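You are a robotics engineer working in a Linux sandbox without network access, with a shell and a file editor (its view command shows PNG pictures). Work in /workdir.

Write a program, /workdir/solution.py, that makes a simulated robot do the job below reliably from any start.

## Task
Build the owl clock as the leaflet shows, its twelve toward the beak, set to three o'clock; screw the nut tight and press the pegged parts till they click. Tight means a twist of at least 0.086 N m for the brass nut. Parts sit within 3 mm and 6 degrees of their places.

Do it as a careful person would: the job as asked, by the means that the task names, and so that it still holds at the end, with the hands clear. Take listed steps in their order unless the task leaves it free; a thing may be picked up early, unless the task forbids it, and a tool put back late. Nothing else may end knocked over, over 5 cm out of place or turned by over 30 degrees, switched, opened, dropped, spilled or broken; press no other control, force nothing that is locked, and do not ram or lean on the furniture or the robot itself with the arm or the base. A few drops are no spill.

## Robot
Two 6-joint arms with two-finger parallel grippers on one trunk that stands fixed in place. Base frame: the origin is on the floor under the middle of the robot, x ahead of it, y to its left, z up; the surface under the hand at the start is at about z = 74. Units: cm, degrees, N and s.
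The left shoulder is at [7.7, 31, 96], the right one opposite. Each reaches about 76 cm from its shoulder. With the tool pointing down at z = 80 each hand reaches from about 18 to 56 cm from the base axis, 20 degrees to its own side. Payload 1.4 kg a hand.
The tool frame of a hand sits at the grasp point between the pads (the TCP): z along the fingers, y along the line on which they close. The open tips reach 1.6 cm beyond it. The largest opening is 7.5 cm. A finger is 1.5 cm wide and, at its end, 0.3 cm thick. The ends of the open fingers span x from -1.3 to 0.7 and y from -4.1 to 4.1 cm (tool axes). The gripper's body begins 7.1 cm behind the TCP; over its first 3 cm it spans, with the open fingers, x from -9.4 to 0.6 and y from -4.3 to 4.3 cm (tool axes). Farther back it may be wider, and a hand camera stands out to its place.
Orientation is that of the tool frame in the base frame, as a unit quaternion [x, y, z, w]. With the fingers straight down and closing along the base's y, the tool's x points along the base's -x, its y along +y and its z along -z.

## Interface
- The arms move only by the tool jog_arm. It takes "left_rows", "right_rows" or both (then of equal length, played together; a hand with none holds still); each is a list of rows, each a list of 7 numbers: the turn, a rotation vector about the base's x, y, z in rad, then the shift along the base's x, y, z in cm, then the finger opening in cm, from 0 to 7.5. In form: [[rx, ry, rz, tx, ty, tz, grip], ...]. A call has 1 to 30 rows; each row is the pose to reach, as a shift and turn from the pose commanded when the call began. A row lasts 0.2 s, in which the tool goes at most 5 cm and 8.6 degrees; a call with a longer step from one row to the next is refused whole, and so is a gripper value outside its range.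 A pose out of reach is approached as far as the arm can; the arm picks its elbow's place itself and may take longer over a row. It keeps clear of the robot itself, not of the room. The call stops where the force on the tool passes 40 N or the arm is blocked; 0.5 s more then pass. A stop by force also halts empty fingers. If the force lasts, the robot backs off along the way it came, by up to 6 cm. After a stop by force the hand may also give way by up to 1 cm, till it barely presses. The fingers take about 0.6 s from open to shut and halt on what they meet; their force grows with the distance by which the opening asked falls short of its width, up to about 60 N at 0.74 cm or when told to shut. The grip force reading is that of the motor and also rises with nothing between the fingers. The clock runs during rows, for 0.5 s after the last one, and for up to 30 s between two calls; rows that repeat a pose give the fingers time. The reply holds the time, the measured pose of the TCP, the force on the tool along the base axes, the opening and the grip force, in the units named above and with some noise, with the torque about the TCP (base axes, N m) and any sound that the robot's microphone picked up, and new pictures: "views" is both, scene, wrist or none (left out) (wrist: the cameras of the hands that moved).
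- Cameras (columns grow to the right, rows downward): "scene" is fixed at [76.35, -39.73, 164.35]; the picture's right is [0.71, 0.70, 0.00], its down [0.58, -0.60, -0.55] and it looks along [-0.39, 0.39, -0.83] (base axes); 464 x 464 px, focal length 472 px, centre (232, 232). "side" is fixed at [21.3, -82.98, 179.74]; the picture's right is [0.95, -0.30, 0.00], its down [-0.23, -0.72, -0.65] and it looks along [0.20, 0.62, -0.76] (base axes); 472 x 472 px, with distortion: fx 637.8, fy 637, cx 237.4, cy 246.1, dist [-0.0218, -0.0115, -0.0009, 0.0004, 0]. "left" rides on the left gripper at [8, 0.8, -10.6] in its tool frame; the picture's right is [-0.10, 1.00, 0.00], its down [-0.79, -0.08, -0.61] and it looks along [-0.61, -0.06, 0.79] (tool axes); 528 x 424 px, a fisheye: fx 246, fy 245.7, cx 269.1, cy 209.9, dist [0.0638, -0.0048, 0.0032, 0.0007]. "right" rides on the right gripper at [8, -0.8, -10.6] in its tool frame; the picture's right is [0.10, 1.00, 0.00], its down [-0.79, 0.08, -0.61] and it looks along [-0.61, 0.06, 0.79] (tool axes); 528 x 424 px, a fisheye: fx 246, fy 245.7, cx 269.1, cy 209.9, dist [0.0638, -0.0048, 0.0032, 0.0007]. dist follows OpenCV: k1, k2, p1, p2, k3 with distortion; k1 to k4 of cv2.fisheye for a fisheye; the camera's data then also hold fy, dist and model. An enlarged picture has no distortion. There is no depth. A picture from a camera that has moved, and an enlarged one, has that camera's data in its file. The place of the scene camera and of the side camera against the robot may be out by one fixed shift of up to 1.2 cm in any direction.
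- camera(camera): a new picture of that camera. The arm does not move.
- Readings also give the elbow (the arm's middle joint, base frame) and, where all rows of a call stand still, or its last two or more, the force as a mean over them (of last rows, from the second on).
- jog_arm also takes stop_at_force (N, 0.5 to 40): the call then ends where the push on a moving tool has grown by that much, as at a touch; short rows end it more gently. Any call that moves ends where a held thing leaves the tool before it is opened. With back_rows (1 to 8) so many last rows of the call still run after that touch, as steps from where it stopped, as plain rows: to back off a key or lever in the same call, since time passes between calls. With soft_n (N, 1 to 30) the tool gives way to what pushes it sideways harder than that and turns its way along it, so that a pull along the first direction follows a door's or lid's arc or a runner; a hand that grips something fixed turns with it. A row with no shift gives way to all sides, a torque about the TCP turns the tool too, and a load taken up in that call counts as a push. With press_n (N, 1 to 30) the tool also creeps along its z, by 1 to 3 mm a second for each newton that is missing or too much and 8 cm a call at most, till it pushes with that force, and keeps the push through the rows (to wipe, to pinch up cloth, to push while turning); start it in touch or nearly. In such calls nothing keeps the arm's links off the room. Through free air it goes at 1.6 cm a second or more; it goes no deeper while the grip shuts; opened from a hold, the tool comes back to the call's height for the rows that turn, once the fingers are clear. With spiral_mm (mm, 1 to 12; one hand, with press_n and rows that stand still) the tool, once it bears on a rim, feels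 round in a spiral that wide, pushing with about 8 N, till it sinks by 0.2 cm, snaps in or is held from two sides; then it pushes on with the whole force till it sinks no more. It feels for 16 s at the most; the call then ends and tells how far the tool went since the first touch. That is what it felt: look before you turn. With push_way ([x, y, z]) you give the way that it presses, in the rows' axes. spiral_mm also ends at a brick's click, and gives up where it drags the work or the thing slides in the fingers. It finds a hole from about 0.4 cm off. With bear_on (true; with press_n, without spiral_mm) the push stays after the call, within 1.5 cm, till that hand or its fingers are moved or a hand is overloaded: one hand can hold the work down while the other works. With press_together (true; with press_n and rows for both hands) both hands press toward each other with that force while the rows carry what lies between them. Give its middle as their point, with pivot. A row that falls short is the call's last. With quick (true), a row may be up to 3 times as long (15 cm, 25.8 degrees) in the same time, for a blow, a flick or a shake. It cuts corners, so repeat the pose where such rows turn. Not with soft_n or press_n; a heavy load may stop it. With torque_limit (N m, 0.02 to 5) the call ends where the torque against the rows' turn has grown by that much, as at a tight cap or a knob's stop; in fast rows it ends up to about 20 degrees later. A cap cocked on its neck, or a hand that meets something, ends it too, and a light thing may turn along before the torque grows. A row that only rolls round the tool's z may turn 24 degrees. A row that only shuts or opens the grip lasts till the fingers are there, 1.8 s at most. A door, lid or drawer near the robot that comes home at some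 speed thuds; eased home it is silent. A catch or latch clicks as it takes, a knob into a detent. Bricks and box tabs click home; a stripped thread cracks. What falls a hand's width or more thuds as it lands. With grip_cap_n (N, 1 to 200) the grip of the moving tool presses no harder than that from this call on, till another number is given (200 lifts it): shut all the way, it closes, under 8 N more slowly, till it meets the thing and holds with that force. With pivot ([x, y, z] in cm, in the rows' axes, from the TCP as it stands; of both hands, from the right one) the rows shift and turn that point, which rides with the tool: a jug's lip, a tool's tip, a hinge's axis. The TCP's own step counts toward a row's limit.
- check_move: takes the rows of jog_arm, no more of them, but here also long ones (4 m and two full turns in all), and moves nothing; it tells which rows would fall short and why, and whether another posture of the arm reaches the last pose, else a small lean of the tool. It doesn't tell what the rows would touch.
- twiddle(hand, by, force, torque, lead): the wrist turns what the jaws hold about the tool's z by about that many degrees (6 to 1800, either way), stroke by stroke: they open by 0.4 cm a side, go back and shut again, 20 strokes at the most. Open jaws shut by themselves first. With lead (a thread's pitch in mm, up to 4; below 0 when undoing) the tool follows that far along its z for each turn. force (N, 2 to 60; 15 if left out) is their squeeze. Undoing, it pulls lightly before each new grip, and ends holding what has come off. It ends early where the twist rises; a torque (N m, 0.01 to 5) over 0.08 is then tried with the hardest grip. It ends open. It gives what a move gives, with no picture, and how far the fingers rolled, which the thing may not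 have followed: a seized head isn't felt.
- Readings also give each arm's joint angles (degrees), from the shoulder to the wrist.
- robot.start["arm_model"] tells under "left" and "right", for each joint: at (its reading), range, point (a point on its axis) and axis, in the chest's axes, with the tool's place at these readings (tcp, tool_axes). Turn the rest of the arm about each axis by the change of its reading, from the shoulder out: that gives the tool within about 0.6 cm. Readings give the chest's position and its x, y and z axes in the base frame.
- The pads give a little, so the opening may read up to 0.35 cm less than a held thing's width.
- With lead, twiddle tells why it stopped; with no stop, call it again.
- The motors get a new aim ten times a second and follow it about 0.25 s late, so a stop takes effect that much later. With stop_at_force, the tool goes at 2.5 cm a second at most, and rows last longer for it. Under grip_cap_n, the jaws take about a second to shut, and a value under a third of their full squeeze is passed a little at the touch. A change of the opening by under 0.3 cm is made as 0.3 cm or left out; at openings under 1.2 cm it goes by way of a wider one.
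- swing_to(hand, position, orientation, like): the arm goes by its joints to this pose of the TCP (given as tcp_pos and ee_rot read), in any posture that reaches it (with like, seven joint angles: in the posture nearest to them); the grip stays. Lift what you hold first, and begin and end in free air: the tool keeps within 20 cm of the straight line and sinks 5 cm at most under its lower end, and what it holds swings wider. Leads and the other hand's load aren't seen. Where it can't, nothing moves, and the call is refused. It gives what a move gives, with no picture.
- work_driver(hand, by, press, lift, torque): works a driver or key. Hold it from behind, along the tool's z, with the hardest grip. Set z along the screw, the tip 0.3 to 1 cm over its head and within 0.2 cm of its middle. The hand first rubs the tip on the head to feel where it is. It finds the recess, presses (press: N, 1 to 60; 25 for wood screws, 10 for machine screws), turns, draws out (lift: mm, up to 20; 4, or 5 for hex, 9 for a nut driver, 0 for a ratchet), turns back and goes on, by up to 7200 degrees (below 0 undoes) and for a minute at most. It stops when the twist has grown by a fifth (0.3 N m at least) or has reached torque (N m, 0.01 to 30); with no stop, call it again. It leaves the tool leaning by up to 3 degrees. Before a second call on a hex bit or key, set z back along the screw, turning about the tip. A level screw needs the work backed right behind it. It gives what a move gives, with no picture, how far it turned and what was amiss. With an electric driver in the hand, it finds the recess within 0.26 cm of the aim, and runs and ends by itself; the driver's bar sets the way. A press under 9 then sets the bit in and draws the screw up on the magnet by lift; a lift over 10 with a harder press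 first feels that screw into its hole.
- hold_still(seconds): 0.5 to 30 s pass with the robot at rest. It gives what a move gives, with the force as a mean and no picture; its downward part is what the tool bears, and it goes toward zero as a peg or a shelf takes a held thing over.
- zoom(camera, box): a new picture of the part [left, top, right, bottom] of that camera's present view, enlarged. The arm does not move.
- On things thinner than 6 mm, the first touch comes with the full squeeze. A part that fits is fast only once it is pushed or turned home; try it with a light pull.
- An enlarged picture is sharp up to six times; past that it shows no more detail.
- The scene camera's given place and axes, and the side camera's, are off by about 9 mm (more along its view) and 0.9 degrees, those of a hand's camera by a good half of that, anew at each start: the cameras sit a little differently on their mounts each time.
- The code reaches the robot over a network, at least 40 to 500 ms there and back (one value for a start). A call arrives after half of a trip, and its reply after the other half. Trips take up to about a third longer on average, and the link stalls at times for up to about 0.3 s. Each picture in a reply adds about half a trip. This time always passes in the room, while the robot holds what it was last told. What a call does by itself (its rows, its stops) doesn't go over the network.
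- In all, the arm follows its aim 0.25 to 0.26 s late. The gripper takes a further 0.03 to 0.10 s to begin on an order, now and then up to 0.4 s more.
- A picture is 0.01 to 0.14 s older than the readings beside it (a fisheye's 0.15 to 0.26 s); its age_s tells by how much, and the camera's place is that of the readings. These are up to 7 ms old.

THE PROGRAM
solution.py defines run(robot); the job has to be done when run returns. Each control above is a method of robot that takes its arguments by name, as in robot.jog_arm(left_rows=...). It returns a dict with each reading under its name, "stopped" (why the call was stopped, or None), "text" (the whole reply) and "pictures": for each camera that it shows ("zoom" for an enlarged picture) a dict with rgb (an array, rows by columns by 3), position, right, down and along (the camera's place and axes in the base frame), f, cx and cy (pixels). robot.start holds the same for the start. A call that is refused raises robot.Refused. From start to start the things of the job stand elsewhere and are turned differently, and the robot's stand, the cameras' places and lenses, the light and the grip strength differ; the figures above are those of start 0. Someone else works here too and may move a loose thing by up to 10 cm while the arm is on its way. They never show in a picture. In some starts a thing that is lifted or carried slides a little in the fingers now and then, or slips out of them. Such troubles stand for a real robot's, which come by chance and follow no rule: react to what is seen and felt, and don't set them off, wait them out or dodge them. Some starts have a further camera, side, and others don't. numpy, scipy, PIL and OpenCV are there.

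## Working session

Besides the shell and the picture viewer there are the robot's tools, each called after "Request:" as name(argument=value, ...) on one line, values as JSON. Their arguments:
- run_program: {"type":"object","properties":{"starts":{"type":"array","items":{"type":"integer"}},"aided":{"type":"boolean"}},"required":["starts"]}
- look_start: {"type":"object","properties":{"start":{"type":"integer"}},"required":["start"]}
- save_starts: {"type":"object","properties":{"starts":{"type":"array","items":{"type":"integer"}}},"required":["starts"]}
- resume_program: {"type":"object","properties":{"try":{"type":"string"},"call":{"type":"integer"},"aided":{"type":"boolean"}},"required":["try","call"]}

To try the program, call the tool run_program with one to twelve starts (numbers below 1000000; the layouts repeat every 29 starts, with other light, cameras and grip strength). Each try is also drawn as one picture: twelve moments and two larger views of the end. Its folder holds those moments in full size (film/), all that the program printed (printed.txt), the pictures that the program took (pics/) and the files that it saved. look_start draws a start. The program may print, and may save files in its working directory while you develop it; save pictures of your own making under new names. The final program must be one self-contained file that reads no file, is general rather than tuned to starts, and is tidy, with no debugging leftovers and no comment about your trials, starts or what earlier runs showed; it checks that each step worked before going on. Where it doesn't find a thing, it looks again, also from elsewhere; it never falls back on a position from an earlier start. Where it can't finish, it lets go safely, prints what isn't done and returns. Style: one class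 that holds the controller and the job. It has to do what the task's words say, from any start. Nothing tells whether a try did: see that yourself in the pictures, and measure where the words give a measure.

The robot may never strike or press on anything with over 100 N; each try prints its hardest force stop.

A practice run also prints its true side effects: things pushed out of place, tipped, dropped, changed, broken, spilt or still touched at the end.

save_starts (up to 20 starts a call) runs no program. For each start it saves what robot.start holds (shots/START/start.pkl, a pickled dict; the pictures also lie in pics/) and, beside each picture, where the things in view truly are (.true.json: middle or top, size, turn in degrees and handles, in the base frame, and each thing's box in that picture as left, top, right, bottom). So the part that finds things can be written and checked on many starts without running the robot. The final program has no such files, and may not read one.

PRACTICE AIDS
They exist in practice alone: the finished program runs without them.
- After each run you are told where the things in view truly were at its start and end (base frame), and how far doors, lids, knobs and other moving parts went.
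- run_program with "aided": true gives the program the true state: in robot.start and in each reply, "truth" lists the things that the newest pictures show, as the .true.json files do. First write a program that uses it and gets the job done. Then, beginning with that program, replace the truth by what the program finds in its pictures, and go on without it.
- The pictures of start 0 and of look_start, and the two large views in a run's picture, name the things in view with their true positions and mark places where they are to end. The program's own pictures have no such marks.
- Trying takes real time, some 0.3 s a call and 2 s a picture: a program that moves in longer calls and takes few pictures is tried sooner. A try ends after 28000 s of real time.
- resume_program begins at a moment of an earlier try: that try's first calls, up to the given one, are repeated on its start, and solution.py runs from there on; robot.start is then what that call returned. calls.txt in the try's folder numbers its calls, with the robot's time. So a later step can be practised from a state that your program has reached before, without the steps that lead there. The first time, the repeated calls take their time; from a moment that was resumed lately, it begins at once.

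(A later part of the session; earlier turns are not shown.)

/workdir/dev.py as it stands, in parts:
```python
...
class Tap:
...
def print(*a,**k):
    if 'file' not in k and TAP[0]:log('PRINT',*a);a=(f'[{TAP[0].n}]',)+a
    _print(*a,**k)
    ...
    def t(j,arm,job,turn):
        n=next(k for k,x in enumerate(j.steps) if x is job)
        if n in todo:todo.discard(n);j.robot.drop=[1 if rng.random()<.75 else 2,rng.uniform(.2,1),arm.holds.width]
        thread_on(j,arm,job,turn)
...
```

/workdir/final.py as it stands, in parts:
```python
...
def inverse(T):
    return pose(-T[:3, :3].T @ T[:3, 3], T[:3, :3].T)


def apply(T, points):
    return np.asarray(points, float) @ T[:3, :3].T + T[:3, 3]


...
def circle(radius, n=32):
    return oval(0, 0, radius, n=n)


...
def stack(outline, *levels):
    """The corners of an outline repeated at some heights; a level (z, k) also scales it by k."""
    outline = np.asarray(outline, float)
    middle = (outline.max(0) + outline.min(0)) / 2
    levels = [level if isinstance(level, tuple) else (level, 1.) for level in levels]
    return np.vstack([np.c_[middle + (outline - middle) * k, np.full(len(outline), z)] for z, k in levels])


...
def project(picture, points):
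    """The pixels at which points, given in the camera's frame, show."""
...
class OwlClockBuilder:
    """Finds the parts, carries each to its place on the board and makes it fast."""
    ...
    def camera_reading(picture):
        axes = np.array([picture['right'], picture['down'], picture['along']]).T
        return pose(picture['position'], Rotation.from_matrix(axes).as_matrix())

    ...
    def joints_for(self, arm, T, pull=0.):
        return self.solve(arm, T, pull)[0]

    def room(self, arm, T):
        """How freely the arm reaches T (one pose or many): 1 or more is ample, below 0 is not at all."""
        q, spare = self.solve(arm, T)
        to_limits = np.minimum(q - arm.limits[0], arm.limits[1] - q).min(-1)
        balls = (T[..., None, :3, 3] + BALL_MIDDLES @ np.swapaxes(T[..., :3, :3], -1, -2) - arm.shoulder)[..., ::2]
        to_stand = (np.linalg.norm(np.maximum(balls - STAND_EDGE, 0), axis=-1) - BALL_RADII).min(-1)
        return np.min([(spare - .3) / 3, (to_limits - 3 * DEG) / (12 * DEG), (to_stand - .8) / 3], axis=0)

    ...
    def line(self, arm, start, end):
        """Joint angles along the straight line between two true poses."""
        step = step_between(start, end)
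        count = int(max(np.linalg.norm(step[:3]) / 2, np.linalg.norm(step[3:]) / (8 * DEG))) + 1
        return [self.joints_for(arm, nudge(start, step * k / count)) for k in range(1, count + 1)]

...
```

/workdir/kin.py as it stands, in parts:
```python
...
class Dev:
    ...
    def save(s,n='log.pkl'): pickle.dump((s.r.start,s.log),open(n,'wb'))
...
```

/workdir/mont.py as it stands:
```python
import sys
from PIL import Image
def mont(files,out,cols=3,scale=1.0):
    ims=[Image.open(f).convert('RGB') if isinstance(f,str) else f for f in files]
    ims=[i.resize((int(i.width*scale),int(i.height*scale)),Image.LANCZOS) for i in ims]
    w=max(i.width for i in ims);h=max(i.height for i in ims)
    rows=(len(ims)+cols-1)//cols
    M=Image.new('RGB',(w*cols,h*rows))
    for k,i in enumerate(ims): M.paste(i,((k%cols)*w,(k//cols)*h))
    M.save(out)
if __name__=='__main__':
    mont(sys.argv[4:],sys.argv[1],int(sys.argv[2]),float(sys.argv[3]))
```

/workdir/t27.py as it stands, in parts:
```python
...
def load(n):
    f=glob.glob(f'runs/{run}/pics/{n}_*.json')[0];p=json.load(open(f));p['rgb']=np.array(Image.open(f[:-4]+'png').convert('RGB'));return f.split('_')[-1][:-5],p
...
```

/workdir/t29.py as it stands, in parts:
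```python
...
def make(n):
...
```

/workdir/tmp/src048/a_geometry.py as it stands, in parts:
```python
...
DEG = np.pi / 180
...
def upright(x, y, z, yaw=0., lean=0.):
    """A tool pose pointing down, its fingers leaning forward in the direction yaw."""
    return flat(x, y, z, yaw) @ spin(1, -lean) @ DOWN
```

Request:
resume_program(try="049_start45", call=125, aided=true)

```text
start 45: the program ran to its end; ended at 320 s after 42 calls; force stops 0; side effects: none; picture: runs/050_start45/film.png
truly, at the start (base frame, cm): owl board middle [42.8, -1.0, 75.4], turned -94.0 degrees; clock face middle [56.6, 22.7, 74.7], turned -97.0 degrees; eye disc middle [48.7, -25.6, 74.4], turned 173.0 degrees; eye disc middle [30.1, -41.5, 74.4], turned -44.0 degrees; clock movement middle [37.0, 28.6, 76.6], turned 12.0 degrees; brass nut middle [30.4, 34.4, 74.4], turned -108.0 degrees; hour hand middle [55.6, 46.7, 74.4], turned 94.0 degrees; minute hand middle [37.2, 35.9, 74.4], turned -85.0 degrees; centre cap middle [45.3, 19.3, 74.5], turned 117.0 degrees; owl wing middle [60.8, -23.2, 74.4], turned -9.0 degrees; owl pupil middle [29.6, -28.9, 74.7], turned 143.0 degrees; owl foot middle [46.1, -33.3, 74.5], turned 37.0 degrees; owl wing middle [73.1, -21.9, 74.4], turned 84.0 degrees; owl pupil middle [36.0, -24.2, 74.7], turned -46.0 degrees; owl foot middle [51.2, -18.8, 74.5], turned 35.0 degrees; owl beak middle [29.7, -17.7, 74.6], turned -92.0 degrees
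truly, at the end (base frame, cm): owl board middle [40.7, 0.2, 75.4], turned -83.0 degrees; clock face middle [45.2, 32.0, 74.7], turned -71.0 degrees; eye disc middle [48.7, -25.6, 74.4], turned 173.0 degrees; eye disc middle [30.1, -41.5, 74.4], turned -44.0 degrees; clock movement middle [36.9, 28.6, 76.6], turned 14.0 degrees; brass nut middle [30.4, 34.4, 74.4], turned -108.0 degrees; hour hand middle [55.6, 46.7, 74.4], turned 94.0 degrees; minute hand middle [37.2, 35.9, 74.4], turned -85.0 degrees; centre cap middle [45.3, 19.3, 74.5], turned 117.0 degrees; owl wing middle [37.7, -9.0, 75.7], turned -83.0 degrees; owl pupil middle [29.6, -28.9, 74.7], turned 143.0 degrees; owl foot middle [46.1, -33.3, 74.5], turned 37.0 degrees; owl wing middle [48.7, 14.9, 74.4], turned -180.0 degrees; owl pupil middle [36.0, -24.2, 74.7], turned -46.0 degrees; owl foot middle [51.2, -18.8, 74.5], turned 35.0 degrees; owl beak middle [29.7, -17.7, 74.6], turned -92.0 degrees
```

```bash
cd /workdir && cut -c1-330 runs/050_start45/log.txt; ls runs/050_start45
```

```text
[125] plan wing right 45.0 6.39 [ 71.58 -21.61  84.45] [ 48.  14. 180.]
[126]    at right [ 49.34 -11.2   84.3 ] cam [ 37.45 -11.22  90.69] F [-6.7 -2.2 -0.2] 
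[127]    at right [ 65.2  -17.13  83.74] cam [ 51.94 -16.72  86.28] F [-8.8 -3.1  0.6] []
[128]    at right [ 71.31 -21.51  83.01] cam [ 57.86 -21.05  84.13] F [ 0.  -0.3  3.1] []
[129]    at right [ 71.13 -21.55  81.08] cam [ 57.7  -21.08  82.37] F [-0.9  0.4  2.4] []
[131]    at right [ 71.48 -21.62  77.31] cam [ 58.04 -21.12  78.39] F [-0.8  0.2  1.1] []
[133]    at right [ 71.12 -21.36  76.25] cam [ 57.69 -20.88  77.55] F [-5.5 -1.1  2.6] []
[134]    at right [ 71.01 -21.38  75.65] cam [ 57.59 -20.9   77.03] F [-2.1  0.2  2.7] []
[134] gripping at [ 0.13  0.13  0.03 -0.45  0.23 -0.04]
[135]    at right [ 71.01 -21.41  75.65] cam [ 57.59 -20.92  77.01] F [-2.65 -0.3   2.7 ] []
[136] gap 3.46 3.53 -0.08
[137]    at right [ 71.   -21.41  76.73] cam [ 57.58 -20.93  78.13] F [ 2.4  0.1 -2.9] [('owl wing', [[38.1, -9.5, 75.7, -94.0], [72.7, -22.0, 75.0, 84.0]])]
[138] lifted [-0.01 -0.05  0.08 -0.13  0.19 -0.54] [-0.01 -0.08  0.07 -0.31  0.21 -0.54] [(0.18, 28)]
[139]    at right [ 68.52 -15.38  79.32] cam [ 55.46 -18.28  81.12] F [13.3  1.  -2.4] [('owl wing', [[38.1, -9.5, 75.7, -94.0], [70.3, -15.0, 77.6, 101.0]])]
[140]    at right [59.8   0.72 79.03] cam [51.81 -9.89 81.47] F [ 6.2  3.2 -2.9] [('owl wing', [[38.1, -9.5, 75.7, -94.0], [61.1, 1.5, 77.4, 141.0]])]
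[141]    at right [49.33 12.16 78.73] cam [49.06 -1.24 80.38] F [-7.5 -6.4 -1. ] [('owl board', [[40.7, 0.2, 75.4, -83.0]]), ('clock face', [[48.0, 28.8, 74.7, -79.0]]), ('owl wing', [[37.7, -9.0, 75.7, -83.0], [49.9, 13.2, 77.3, 176.0]])]
[142]    at right [47.88 13.12 77.77] cam [48.73 -0.27 79.32] F [-0.9 -0.2  2.8] [('clock face', [[47.2, 29.6, 74.7, -78.0]]), ('owl wing', [[37.7, -9.0, 75.7, -83.0], [48.7, 14.2, 76.5, 180.0]])]
[143]    at right [47.92 13.16 77.81] cam [48.76 -0.23 79.33] F [ 0.23 -0.42  2.52] []
[145]    at right [48.34 13.57 76.54] cam [49.14  0.15 77.78] F [-6.1 -2.9  1.9] [('clock face', [[45.2, 32.0, 74.7, -71.0]]), ('owl wing', [[37.7, -9.0, 75.7, -83.0], [48.8, 14.9, 75.2, 180.0]])]
[146]    at right [47.87 13.79 75.71] cam [48.78  0.38 76.97] F [-4.7 -3.1  3.9] []
[147]    at right [47.9  13.82 75.82] cam [48.81  0.41 77.08] F [1.79 1.68 0.2 ] []
[148]    at right [47.75 13.54 77.76] cam [48.67  0.14 79.13] F [-0.9 -0.2 -3.8] []
calls.txt
film
film.png
fits
log.txt
notes.txt
pics
printed.txt
sc0126.png
sc0127.png
sc0128.png
sc0129.png
sc0131.png
sc0133.png
sc0134.png
sc0135.png
sc0137.png
sc0139.png
sc0140.png
sc0141.png
sc0142.png
sc0143.png
sc0145.png
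sc0146.png
sc0147.png
sc0148.png
solution.py
```

```bash
cd /workdir/runs/050_start45 && python ../../mont.py /workdir/tmp/m.png 3 1.0 sc0137.png sc0139.png sc0140.png sc0141.png sc0142.png sc0146.png
```

```text
(no output)
```

View /workdir/tmp/m.png

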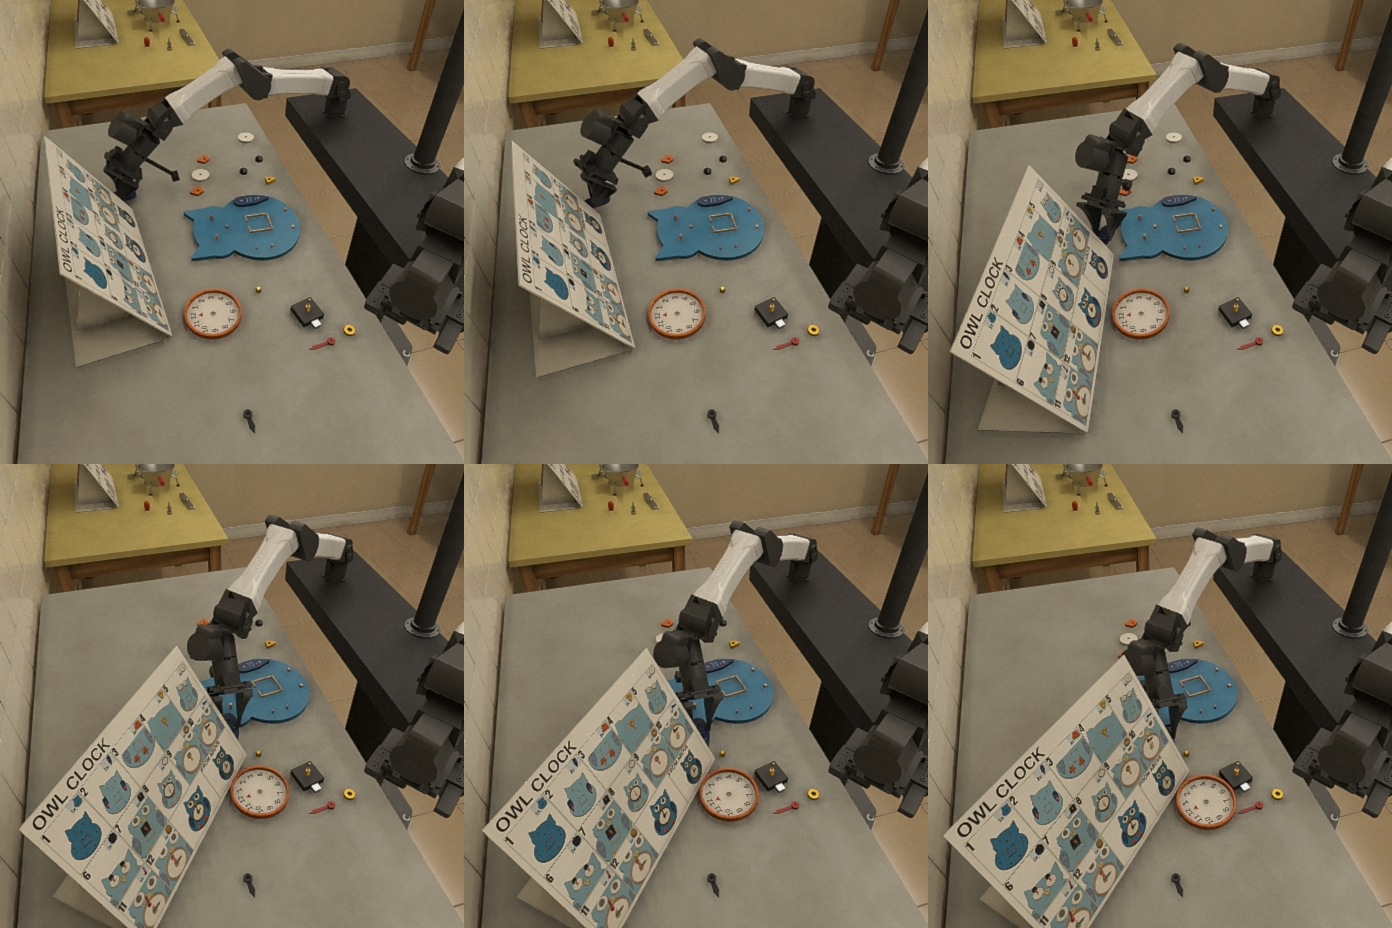

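```bash
cd /workdir && cp devsol.py solution.py; ls runs/049_start45/film; ls shots/16 shots/16/pics; python - <<'E'
import json
d=json.load(open('/workdir/shots/16/pics/000_scene.true.json'))
print(type(d)); 
L=d if isinstance(d,list) else d.get('things',d)
print([t['name'] for t in L]); print(L[0])
E
grep -n -i "leaflet" src/*.py; cat src/f_finding.py
```

```text
00_0s.png
01_53s.png
02_103s.png
03_180s.png
04_283s.png
05_446s.png
06_727s.png
07_899s.png
08_1123s.png
09_1385s.png
10_1709s.png
11_1903s.png
shots/16:
pics
start.pkl

shots/16/pics:
000_left.json
000_left.png
000_left.true.json
000_right.json
000_right.png
000_right.true.json
000_scene.json
000_scene.png
000_scene.true.json
000_side.json
000_side.png
000_side.true.json
<class 'dict'>
['owl board', 'clock face', 'eye disc', 'eye disc', 'clock movement', 'brass nut', 'hour hand', 'minute hand', 'centre cap', 'owl wing', 'owl pupil', 'owl foot', 'owl wing', 'owl pupil', 'owl foot', 'owl beak']
{'name': 'owl board', 'centre': [42.8, -1.0, 75.4], 'size': [23.6, 28.9, 2.9], 'yaw': -94.0, 'tilt': 0, 'foot_top_z': [74.0, 76.9], 'box': [239, 177, 346, 260]}
src/c_task.py:129:    """One step of the leaflet: a part's place on the board and the top of the peg or shaft that it goes over.
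src/c_task.py:140:def leaflet_steps():
src/d_controller.py:45:        self.steps = leaflet_steps()
src/h_job.py:109:        """Does one step of the leaflet, and goes on after setbacks."""

    # -------------------------------------------------------------- finding the things

    def viewpoint(self, arm, target, back, height, turn=0., lean=8 * DEG):
        """The pose at a height that stands back from a target, or as near to that as the arm gets."""
        away, heading = target[:2] - arm.shoulder[:2], bearing(arm.shoulder, target) + turn
        lean -= 2 * DEG * max(0, 25 + back - np.linalg.norm(away))
        for distance in np.arange(max(np.linalg.norm(away) - back, 25), 24, -1.):
            T = upright(*(arm.shoulder[:2] + distance * unit(away)), height, heading, lean)
            if self.room(arm, T) > .3:
                break
        return T

    @staticmethod
    def overviews(arm):
        """Poses from which the arm's half of the table shows: middle, near, far, far middle and by the stand."""
        side = np.sign(arm.shoulder[1])
        views = (33, 10, 99, 20, 22), (27, 32, 99, 0, 20), (47, 32, 97, 0, 28), (46, 12, 96, 20, 26)
        views += (30, 30, 94, 0, -10),
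        return [upright(x, 10 + side * y, z, -side * yaw * DEG, lean * DEG) for x, y, z, yaw, lean in views]

    def go_to_view(self, arm, view, height=0.):
        """Takes the hand to a pose from which to look, or as far toward it as the arm gets."""
        with going_on():
            self.travel(arm, view, height)
        self.check_hold(arm)

    def look_at(self, arm, thing, span=0.):
        """Measures a thing in an enlarged picture. A wide search also checks the movement's tab."""
        picture = self.snap(arm, self.bounds(thing, 1 + span))
        fit = self.measure(arm, picture, thing, span)
        if fit and thing.kind == 'movement' and span > 1.5:
            self.mind_tab(arm, picture, thing)
        return fit

    def look_at_board(self, arm):
        """Measures the board from where the hand is, also where it has been moved."""
        picture = self.snap(arm)
        fit = self.board and self.measure(arm, picture, self.board)
        if fit and fit.score > .62:
            return fit
        found = find_board(top_view(picture, self.camera(arm), self.hand_screens(arm)))
        if found is None:
            return fit
        if self.board is None:
            self.board = self.add_thing('board', found)
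            self.loosen(self.board, 4)
        log('  board sought', fit and fit.score, six(inverse(self.place(self.board)) @ found))
        return self.measure(arm, picture, self.board, 1.4, found) or fit

    def seek_board(self, arm):
        """Looks for the board from higher and higher up."""
        views = [self.viewpoint(arm, self.place(self.board)[:3, 3], 6, 91, 0, 16 * DEG)] if self.board else []
        for view in views + self.overviews(arm):
            self.go_to_view(arm, view)
            if self.look_at_board(arm):
                return
        raise RuntimeError('the owl board is not to be seen')

    def calibrate_arm(self, arm):
        """Learns the arm's errors by looking at the board in postures like those of the work."""
        for back, z, turn, lean in ((4, 90, 0, 12), (2, 85, -50, 0), (2, 85, 50, 0), (4, 86, 0, 28),
                                    (4, 84, 95, 0), (4, 84, -95, 0), (8, 81, 10, 8)):
            middle = apply(self.place(self.board), [0, 4, 0])
            self.go_to_view(arm, self.viewpoint(arm, middle, back, z, turn * DEG, lean * DEG))
            if not self.look_at_board(arm):
                self.seek_board(arm)

    def missing(self, kind):
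        return sum(job.kind == kind for job in self.steps) > len(self.named(kind))

    def forget(self, part):
        """Gives up the knowledge of a part, but for the place near which to look for it."""
        self.lost_at = self.place(part)[:3, 3]
        self.things = [thing for thing in self.things if thing is not part]
        for job in self.steps:
            if job.part is part:
                job.part = None

    def scan(self, arm, near=None, radius=16):
        """Looks over the table from where the hand is and takes in the parts that are missing.

        Within a radius of the place near, a part may also lie on or against other things.
        """
        picture = self.snap(arm)
        self.measure(arm, picture, self.board, 1.)
        back, eye = inverse(self.camera(arm)), self.camera(arm)[:3, 3]
        models = dict(board=MODELS['board'][4:], face=FACE_COLOURS)
        known = [(models.get(thing.kind, thing.model), back @ self.place(thing), 0) for thing in self.lying()]
        blobs = find_blobs(top_view(picture, self.camera(arm), self.hand_screens(arm), known))
        for blob in sorted(blobs, key=lambda blob: (not blob.free, np.linalg.norm(blob.middle - eye))):
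            stray = near is not None and np.linalg.norm((blob.middle - near)[:2]) < radius
            if not stray:
                blob.kinds = [kind for kind in blob.kinds if blob.free and .55 < blob.area / LOOKS[kind][1] < 1.7]
            if np.linalg.norm(blob.middle - eye) < 56 and any(map(self.missing, blob.kinds)):
                self.identify(arm, blob, stray)

    def supports(self, eye, point):
        """The heights of the tops that the line of sight to a point on the table passes closely over."""
        heights, disc = self.relief(margin=0), stack(np.vstack([circle(1.6, 14), circle(.8, 6)]), 0)
        levels = [z for z in np.unique(heights).tolist()
                  if (np.abs(self.gaps(heights, flat(*sighted(eye, point, z), z), disc)) < .02).mean() > .2]
        return levels or [TABLE]

    def fit_kind(self, arm, picture, blob, span, kind, z, tilts=None):
        """Fits a kind of part to a blob, as lying level at a height or tilted about so from it, and rates the fit."""
        camera, screens, model, level = self.camera(arm), self.hand_screens(arm), MODELS[kind], tilts is None
        tilted = pose(turn=(0, 0, 0) if level else (*tilts, 0))
        middle = z + .7 * model[0].radius * np.linalg.norm(tilted[2, :2])
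        guess = inverse(camera) @ flat(*sighted(camera[:3, 3], blob.middle, middle), middle) @ tilted
        turns = np.zeros(1) if kind in ROUND else np.arange(0, 360, 8) * DEG
        spread = np.r_[.5, .5, (.2, .01, .01) if level else (.5, .15, .15), 1e-3 if kind in ROUND else .15]
        fits = []
        for sector in turns.reshape(5 if kind in FALLEN and kind not in ROUND else 1, -1):
            fit = Record(pose=guess @ flat(*-middle_of(model)))
            for leeway in (span,) if level else (span, .3):
                start = search_plane(picture, model, fit.pose, leeway, sector, screens)
                fit = fit_edges(picture, model, start, np.diag(spread ** 2), screens, None, NEAR if level else FAR)
            sunk = max(0, TABLE - apply(camera @ fit.pose, model[0].corners)[:, 2].min())
            merit = fit.score + (.14 - .15 * abs(fit.step[2]) if level else -.3 * sunk)
            if kind in FALLEN:
                merit += .3 * fit.good[fit.edges.body > 0].sum() / 16 - .12
            fits.append(Record(merit=merit, score=fit.score, kind=kind, z=z, level=level, place=camera @ fit.pose))
            note('  kind', kind, z, tilts, fit.score, merit, six(camera @ fit.pose))
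        return max(fits, key=lambda fit: fit.merit)

    def identify(self, arm, blob, stray):
        """Takes an enlarged picture of a blob and adds the part whose model fits it best."""
        def fit_as(*hypothesis):
            return self.fit_kind(arm, picture, blob, 1.4 + stray, *hypothesis)

        picture = self.snap(arm, blob.middle + stack(circle(np.sqrt(blob.area) * .7 + 2 + 2 * stray), 0))
        levels, wanted = self.supports(self.camera(arm)[:3, 3], blob.middle), [*filter(self.missing, blob.kinds)]
        fallen = [kind for kind in FALLEN if own_kind(kind) in wanted and self.lost_at is not None]
        fits = [fit_as(kind, z) for kind in blob.kinds + fallen for z in levels]
        if stray:
            fits += [fit_as(kind, levels[0] + rise, (0, 0)) for kind in blob.kinds for rise in (.5, 1.6)]
        if stray and max(fit.score for fit in fits) < .8:
            fits += [fit_as(kind, levels[0], tilts) for kind in wanted for tilts in STEEP_TILTS]
        best = max(fits, key=lambda fit: fit.merit)
        kind, found = own_kind(best.kind), best.place
        log('blob', blob.middle[:2], round(blob.area, 1), stray, best.kind, best.score, best.level, np.array(levels), six(found))
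        if (best.score < .6 or not self.missing(kind)
                or any(np.linalg.norm((self.place(other) - found)[:2, 3]) < 2.3 for other in self.named(kind))):
            return
        x, y, _ = apply(inverse(self.place(self.board)), found[:3, 3])
        on_board = min((plate.planes @ [x, y, .6, 1]).max() for plate in self.board.model[:4]) < 0
        sure = best.level and len(levels) == 1
        place = flat(*found[:2, 3], best.z if sure else max(TABLE, found[2, 3]), yaw_of(found))
        part = self.add_thing(best.kind, place, self.board if on_board else None)
        if not sure:
            self.tilt(part, found)
        if not self.measure(arm, picture, part, .4):
            self.things.pop()
        elif kind == 'movement':
            self.mind_tab(arm, picture, part)

    def survey(self):
        """Calibrates each arm and camera, and finds the board and the parts."""
        for arm in self.arms[::-1]:
            views = self.overviews(arm)
            self.go_to_view(arm, views[0], 90)
            self.calibrate_camera(arm)
            if not self.look_at_board(arm):
                self.seek_board(arm)
            self.calibrate_arm(arm)
            for view in views[1:3]:
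                self.go_to_view(arm, view)
                self.scan(arm)
        for kind in LOOKS:
            self.seek(kind)
        outlines = [apply(self.place(thing), corners_of(thing.model))[:, :2] for thing in self.things]
        self.known_table = cv2.convexHull(np.vstack(outlines).astype('f4'))

    def seek(self, kind, near=None):
        """Looks for the missing parts of a kind: round the place near if given, then everywhere."""
        views = []
        if near is not None:
            views = [(self.working, self.viewpoint(self.working, near, back, z, turn * DEG, lean * DEG))
                     for back, z, turn, lean in ((6, 92, 0, 12), (14, 94, 25, 24), (0, 90, -30, 16))]
        for arm in sorted(self.arms, key=lambda arm: arm is not self.working):
            views += [(arm, view) for view in self.overviews(arm)[::-1]]
        looks = [(arm, view, near, 16) for arm, view in views]
        looks += [(arm, flat(2, 5, -4) @ view @ spin(2, 15 * DEG), self.place(self.board)[:3, 3], 60)
                  for arm, view in views[:-11:-1]]
        for arm, view, middle, radius in looks:
            if not self.missing(kind):
                return
            arm.grip = 7.5
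            self.go_to_view(arm, view)
            self.scan(arm, middle, radius)
        if self.missing(kind):
            raise RuntimeError(f'no {kind} is to be seen')
```

```bash
cd /workdir && cat > t36.py <<'E'
import glob,sys,os
from PIL import Image,ImageDraw
import numpy as np
runs=sorted(d for p in sys.argv[2:] for d in glob.glob(f'runs/{p}_start*'))
W=232;cols=8
M=Image.new('RGB',(cols*W,((len(runs)-1)//cols+1)*W))
for k,r in enumerate(runs):
    F=sorted(glob.glob(r+'/film/*.png'));a,b=[np.array(Image.open(f).convert('RGB').resize((W,W))).astype(float) for f in (F[0],F[-1])]
    im=np.dstack([a.mean(2),b.mean(2),b.mean(2)]).astype('u1');im=Image.fromarray(im);ImageDraw.Draw(im).text((2,2),r[5:],fill='yellow')
    M.paste(im,(k%cols*W,k//cols*W))
M.save(sys.argv[1])
E
python t36.py tmp/m.png 041 042 044 045 049; python -c "
from PIL import Image;print(Image.open('/workdir/runs/049_start45/film/00_0s.png').size)"
```

```text
(640, 400)
```

View /workdir/tmp/m.png

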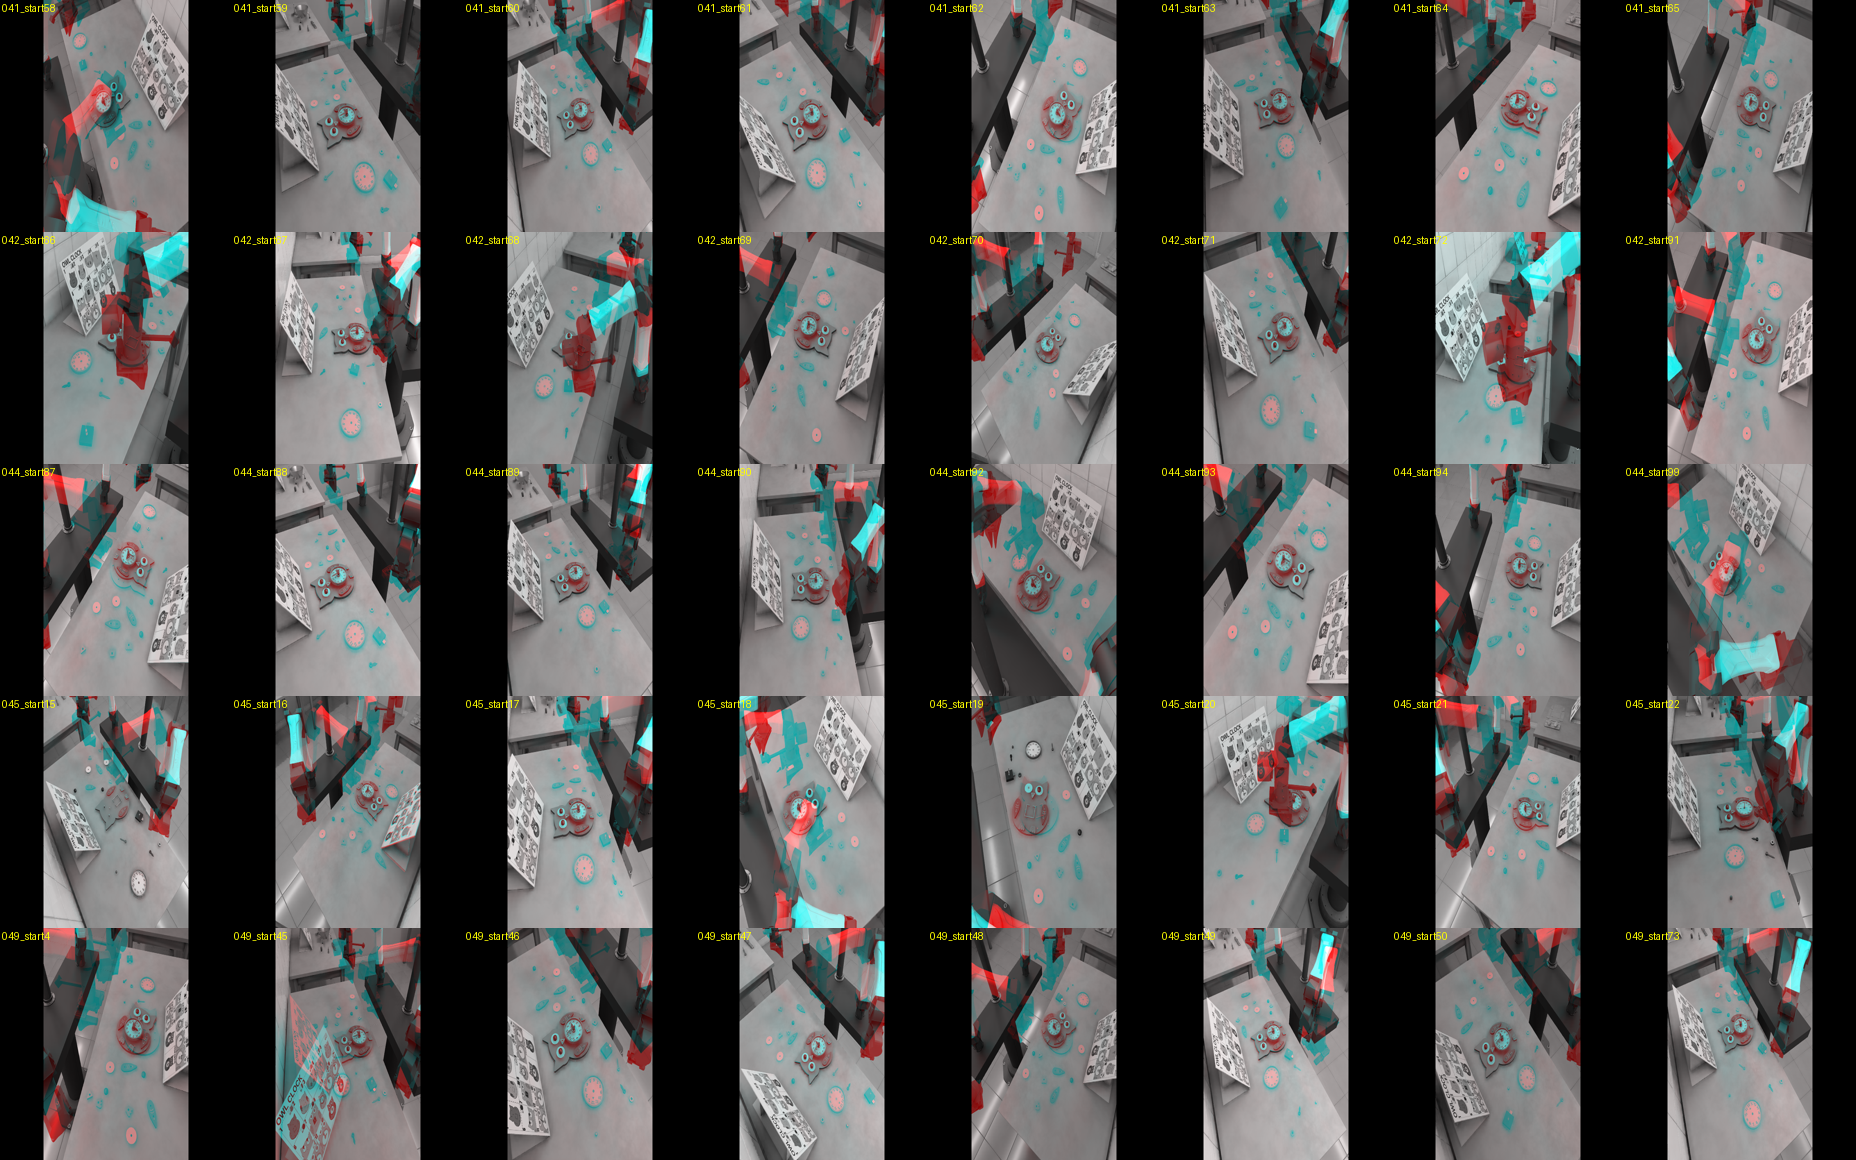

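```bash
cd /workdir && cat t29.py | head -40; grep -n "def top_view" -A32 src/c_pictures.py; grep -n "def project" -A22 src/*.py | cut -d- -f3-; cat ds.py
```

```text
import json,glob,pickle,sys
from dev import *
def layout(n):
    D=[]
    for f in sorted(glob.glob(f'shots/{n}/pics/*.true.json')):
        t=json.load(open(f));t=t if isinstance(t,list) else t.get('things',t)
        for o in t:
            if not any(d['name']==o['name'] and np.allclose(d['centre'],o['centre'],atol=.2) for d in D):D.append(o)
    return D
class R:
    def __init__(s,n):s.start=pickle.load(open(f'shots/{n}/start.pkl','rb'))
def make(n):
    j=OwlClockBuilder(R(n))
    D=[o for o in layout(n) if o['name'] in NAMES]
    for o in sorted(D,key=lambda o:o['name']!='owl board'):
        P=truepose(o);P[2,3]=TABLE
        t=j.add_thing(NAMES[o['name']],P)
        if t.kind=='board':j.board=t
    j.known_table=cv2.convexHull(np.vstack([apply(j.place(t),corners_of(t.model))[:,:2] for t in j.things]).astype('f4'))
    return j
if __name__=='__main__':
  for n in [*range(23),44,48,77,106,135,164,51,80,109]:
    j=make(n);sh=[a.shoulder for a in j.arms]
    d=sorted((min(np.linalg.norm(j.place(t)[:2,3]-s[:2]) for s in sh),t.kind,j.place(t)[:2,3].round(1).tolist()) for t in j.things)
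    near=sorted((j.place(t)[0,3]-sh[0][0],t.kind,round(j.place(t)[1,3])) for t in j.things)
    print(n,len(j.things),np.round(sh[0],1),'far',[(round(a,1),b) for a,b,c in d[-3:]],'near',[(round(a,1),b,c) for a,b,c in near[:2]])
  print([ (o['name'],o['centre'],o.get('size'),o.get('yaw')) for o in layout(19) if o['name'] not in NAMES])
269:def top_view(picture, camera, screens, known=()):
270-    """Maps of where the picture shows, past the screens, bare table and colours other than the known things'."""
271-    points = apply(inverse(camera), MAP_POINTS)
272-    pixels = project(picture, points)
273-    clear = inside(picture, points) & (sample(covered(picture, screens), pixels) == 0)
274-    clear &= np.linalg.norm(points, axis=2) < 64
275-    shown = clear & (sample(covered(picture, known), pixels) == 0)
276-    colours = sample(picture['smooth'], pixels) + 5
277-    grey = shown & (np.ptp(colours, axis=2) < .3 * colours.max(2)) & (np.abs(MAP_POINTS[..., 0] - 48) < 20)
278-    table = usual = np.median(colours[grey], axis=0) if grey.any() else np.full(3, 150.)
279-    for limit in (.25, .15, .1):
280-        ratio = colours / table
281-        bare = (shown & (np.abs(ratio.mean(2) - 1) < limit) & (np.ptp(ratio, axis=2) < .1)).astype('f4')[::5, ::5, None]
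282-        total = cv2.GaussianBlur(np.dstack([colours[::5, ::5] * bare, bare]), (0, 0), 4) + 1e-3 * np.r_[usual, 1]
283-        table = cv2.resize(total[..., :3] / total[..., 3:], MAP_SHAPE[::-1])
284-    r, g, b = np.moveaxis(colours / table - 1, -1, 0)
285-    ground = dict(shown=shown, bare=(np.abs(g) < .2) & (np.abs(r - b) < .13), blue=(b - r > .35) & (g > -.33))
286-    parts = dict(navy=(b - r > .14) & (g < -.33), dark=(g < -.36) & (np.abs(r - b) < .14),
287-                 white=np.minimum(r, b) > .21, warm=r - b > .2)
288-    return ({name: (mask & shown).astype('u1') for name, mask in ground.items()}
289-            | {name: (mask & clear & (sample(covered(picture, known, name), pixels) == 0)).astype('u1')
290-               for name, mask in parts.items()})
291-
292-
293-def find_board(view):
294-    """The level pose at which the board, less dial and eyes, covers most blue and least bare table, or None."""
295-    gain = ((view['blue'] | view['navy']).astype('f4') - view['bare'])[::2, ::2]
296-    shapes = [(plate.corners, 1.) for plate in MODELS['board'][:4]]
297-    shapes += [(stack(oval(*disc), 0), 0.) for disc in ((0, 0, 6.5), (3.6, 11.5, 2.8), (-3.6, 11.5, 2.8))]
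298-    best = 70 / (2 * MAP_CELL) ** 2, None
299-    for yaw in np.arange(0, 360, 4) * DEG:
300-        outline = np.zeros((105, 105), 'f4')
301-        for corners, weight in shapes:
src/c_pictures.py:32:def project(picture, points):
    """The pixels at which points, given in the camera's frame, show."""
    focal = [picture['f'], picture.get('fy', picture['f'])]
    if picture.get('model') == 'fisheye':
        aside = np.linalg.norm(points[..., :2], axis=-1, keepdims=True) + 1e-9
        plane = points[..., :2] / aside * fisheye_radius(picture, np.arctan2(aside, points[..., 2:]))
    else:
        plane = points[..., :2] / np.maximum(points[..., 2:], 1e-3)
    return plane * focal + [picture['cx'], picture['cy']]


def sample(image, pixels):
    pixels = (pixels - .5).astype('f4')
    return cv2.remap(image, pixels[..., 0], pixels[..., 1], cv2.INTER_LINEAR, borderMode=cv2.BORDER_REPLICATE)


def inside(picture, points, border=4):
    pixels = project(picture, points)
    size = np.array(picture['rgb'].shape[1::-1])
    ahead = points[..., 2] > .3 * np.linalg.norm(points, axis=-1)
    return ahead & (pixels > border).all(-1) & (pixels < size - border).all(-1)


"""dataset helper: pictures of a run + refit of a kind near its true start pose"""
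from dev import *
import json
from lay import layout
def load(f):
    p=json.load(open(f));p['rgb']=np.array(Image.open(f[:-5]+'.png').convert('RGB'));p['smooth']=cv2.GaussianBlur(p['rgb'].astype('f4'),(0,0),.7);return p
def views(run,kind,maxn=6,near=60):
    n=int(run.split('start')[1]);out=[]
    for t in layout(n):
        if NAMES[t['name']]!=kind:continue
        P=truepose(t)
        for f in sorted(glob.glob(f'runs/{run}/pics/*zoom.json')):
            p=json.load(open(f));C=OwlClockBuilder.camera_reading(p);G=inverse(C)@P
            if G[2,3]<3 or np.linalg.norm(G[:3,3])>near:continue
            u=project(p,G[:3,3]);s=p['f']/G[2,3]
            if np.abs(u-264).max()>60+3*s:continue
            p=load(f);m=MODELS[kind]
            st=search_plane(p,m,G,3.,np.arange(-2,3)*4*DEG)
            fit=_fit(p,m,st,np.diag([.5,.5,1.,.06,.06,1e-3 if kind in ROUND else .15])**2,(),None,(16,10,6,4,3))
            if fit.score>.6:out.append((f,p,fit))
            if len(out)>=maxn:break
    return out
from dev import _fit
```

```bash
cd /workdir && cat > t37.py <<'E'
from dev import *
import json
def ortho(p,z=74.,S=3.):
    X,Y=np.meshgrid(np.arange(105,15,-1/S),np.arange(75,-55,-1/S),indexing='ij')
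    C=OwlClockBuilder.camera_reading(p);P=apply(inverse(C),np.stack([X,Y,0*X+z],-1).reshape(-1,3));u=project(p,P).reshape(*X.shape,2).astype('f4')
    im=cv2.remap(p['rgb'],u[...,0],u[...,1],cv2.INTER_LINEAR)
    for x in range(20,105,10):cv2.line(im,(0,int((105-x)*S)),(12,int((105-x)*S)),(255,255,0));cv2.putText(im,str(x),(14,int((105-x)*S)+4),0,.35,(255,255,0))
    for y in range(-40,75,20):cv2.putText(im,str(y),(int((75-y)*S)-6,im.shape[0]-4),0,.35,(255,255,0))
    for s in (30,-30):cv2.circle(im,(int((75-s)*S),int((105-6)*S)),int(60*S),(0,255,0))
    return im
if __name__=='__main__':
    ims=[]
    for n in range(23):
        s=pickle.load(open(f'shots/{n}/start.pkl','rb'));im=ortho(s['pictures']['scene']);cv2.putText(im,str(n),(340,20),0,.6,(255,0,255),2);ims.append(im)
    ims+=[0*ims[0]]*2
    Image.fromarray(np.vstack([np.hstack(ims[k:k+5]) for k in range(0,25,5)])).save('tmp/m.png')
E
python t37.py
```

```text
(no output)
```

View /workdir/tmp/m.png

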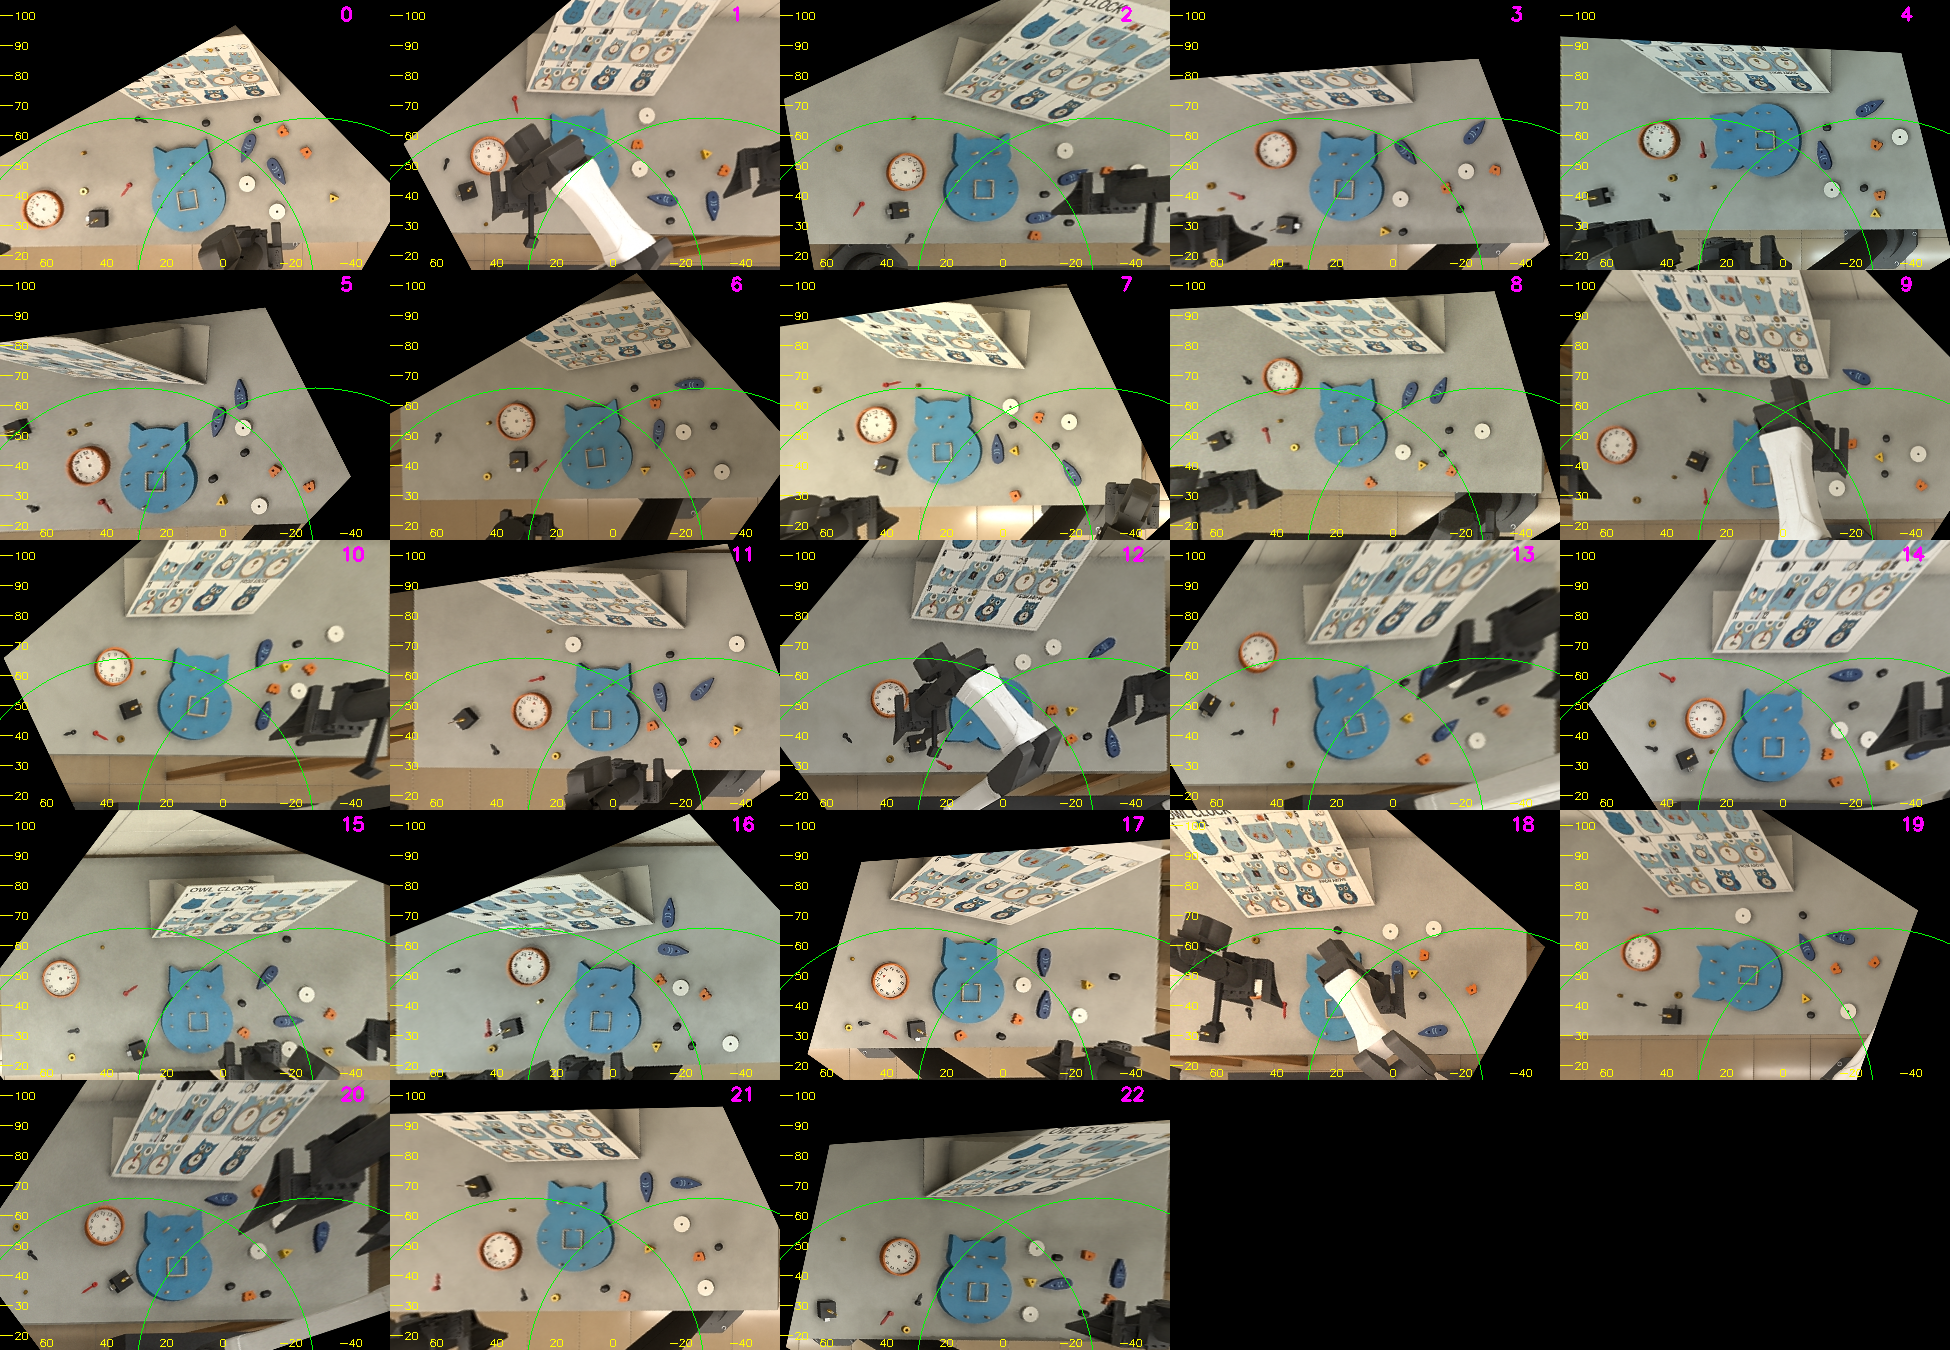

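```bash
cd /workdir && mkdir -p tmp/src049 && cp src/*.py tmp/src049/ && grep -n "def forward" -A22 src/a_geometry.py && grep -n "def backward" -A6 src/a_geometry.py && python - <<'E'
from t29 import *
j=make(16);a=j.arms[0]
for r,z,l in ((34,84,16),(36,84,20),(30,84,16)):
    T=upright(a.shoulder[0]+r,a.shoulder[1],z,0,l*DEG);print(j.joints_for(a,T)/DEG,j.room(a,T))
print(a.limits/DEG)
E
cd runs/049_start49/fits; python ../../../mont.py /workdir/tmp/m.png 5 0.8 $(ls 07[2-9]*_cap.jpg | head -8) 0820_cap.jpg 0823_cap.jpg 0835_cap.jpg 0856_cap.jpg 0862_cap.jpg 0881_cap.jpg 0887_cap.jpg 2>&1 | tail -1; ls 07[2-9]*_cap.jpg 08*_cap.jpg | tr '\n' ' '
```

```text
107:def forward(shoulder, q):
108-    """The tool's pose at the joint angles q."""
109-    pitch = np.cumsum(q[1:4]) - [0, ELBOW_BEND, 0]
110-    links = np.array([UPPER_ARM, FOREARM, WRIST_LINK])
111-    T = spin(1, pitch[2] - np.pi) @ spin(0, q[4] - np.pi / 2) @ spin(2, q[5]) @ DOWN
112-    T[:3, 3] = [SHOULDER_OFFSET + links @ np.sin(pitch), 0, links @ np.cos(pitch)] - T[:3, :3] @ WRIST_IN_TOOL
113-    return flat(*shoulder, -q[0]) @ T
114-
115-
116-def backward(shoulder, T):
117-    """Joint angles for one tool pose or many, and by how many cm each lies within reach."""
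118-    wrist = T[..., :3, 3] + T[..., :3, :3] @ WRIST_IN_TOOL - shoulder
119-    q1 = -np.arctan2(wrist[..., 1], wrist[..., 0])
120-    M = spin(2, q1) @ T @ DOWN
121-    pitch = np.pi + np.arctan2(M[..., 0, 2], M[..., 2, 2])
122-    q5 = np.pi / 2 - np.arcsin(np.clip(M[..., 1, 2], -1, 1))
123-    q6 = np.arctan2(M[..., 1, 0], M[..., 1, 1])
124-    out = np.hypot(wrist[..., 0], wrist[..., 1]) - SHOULDER_OFFSET - WRIST_LINK * np.sin(pitch)
125-    up = wrist[..., 2] - WRIST_LINK * np.cos(pitch)
126-    span = np.hypot(out, up)
127-    bend = np.arccos(np.clip((span ** 2 - UPPER_ARM ** 2 - FOREARM ** 2) / (2 * UPPER_ARM * FOREARM), -1, .999))
128-    q2 = np.arctan2(out, up) - np.arctan2(FOREARM * np.sin(bend), UPPER_ARM + FOREARM * np.cos(bend))
129-    q3 = bend + ELBOW_BEND
116:def backward(shoulder, T):
117-    """Joint angles for one tool pose or many, and by how many cm each lies within reach."""
118-    wrist = T[..., :3, 3] + T[..., :3, :3] @ WRIST_IN_TOOL - shoulder
119-    q1 = -np.arctan2(wrist[..., 1], wrist[..., 0])
120-    M = spin(2, q1) @ T @ DOWN
121-    pitch = np.pi + np.arctan2(M[..., 0, 2], M[..., 2, 2])
122-    q5 = np.pi / 2 - np.arcsin(np.clip(M[..., 1, 2], -1, 1))
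[ -0.     17.457 117.016  29.373  90.      0.   ] 3.659225884606384
[ -0.     18.308 116.445  25.056  90.      0.   ] 4.018445062342274
[ -0.      9.684 127.033  27.128  90.      0.   ] 2.4801675954297946
[[-148.  -88.    2.  -88.    2. -118.]
 [ 173.  118.  175.   88.  178.  118.]]
0720_cap.jpg 0722_cap.jpg 0726_cap.jpg 0728_cap.jpg 0732_cap.jpg 0735_cap.jpg 0741_cap.jpg 0747_cap.jpg 0754_cap.jpg 0761_cap.jpg 0767_cap.jpg 0773_cap.jpg 0779_cap.jpg 0785_cap.jpg 0792_cap.jpg 0799_cap.jpg 0802_cap.jpg 0807_cap.jpg 0810_cap.jpg 0812_cap.jpg 0814_cap.jpg 0818_cap.jpg 0820_cap.jpg 0823_cap.jpg 0826_cap.jpg 0835_cap.jpg 0837_cap.jpg 0842_cap.jpg 0845_cap.jpg 0847_cap.jpg 0849_cap.jpg 0854_cap.jpg 0856_cap.jpg 0859_cap.jpg 0862_cap.jpg 0864_cap.jpg 0869_cap.jpg 0872_cap.jpg 0874_cap.jpg 0876_cap.jpg 0879_cap.jpg 0881_cap.jpg 0884_cap.jpg 0887_cap.jpg 
```

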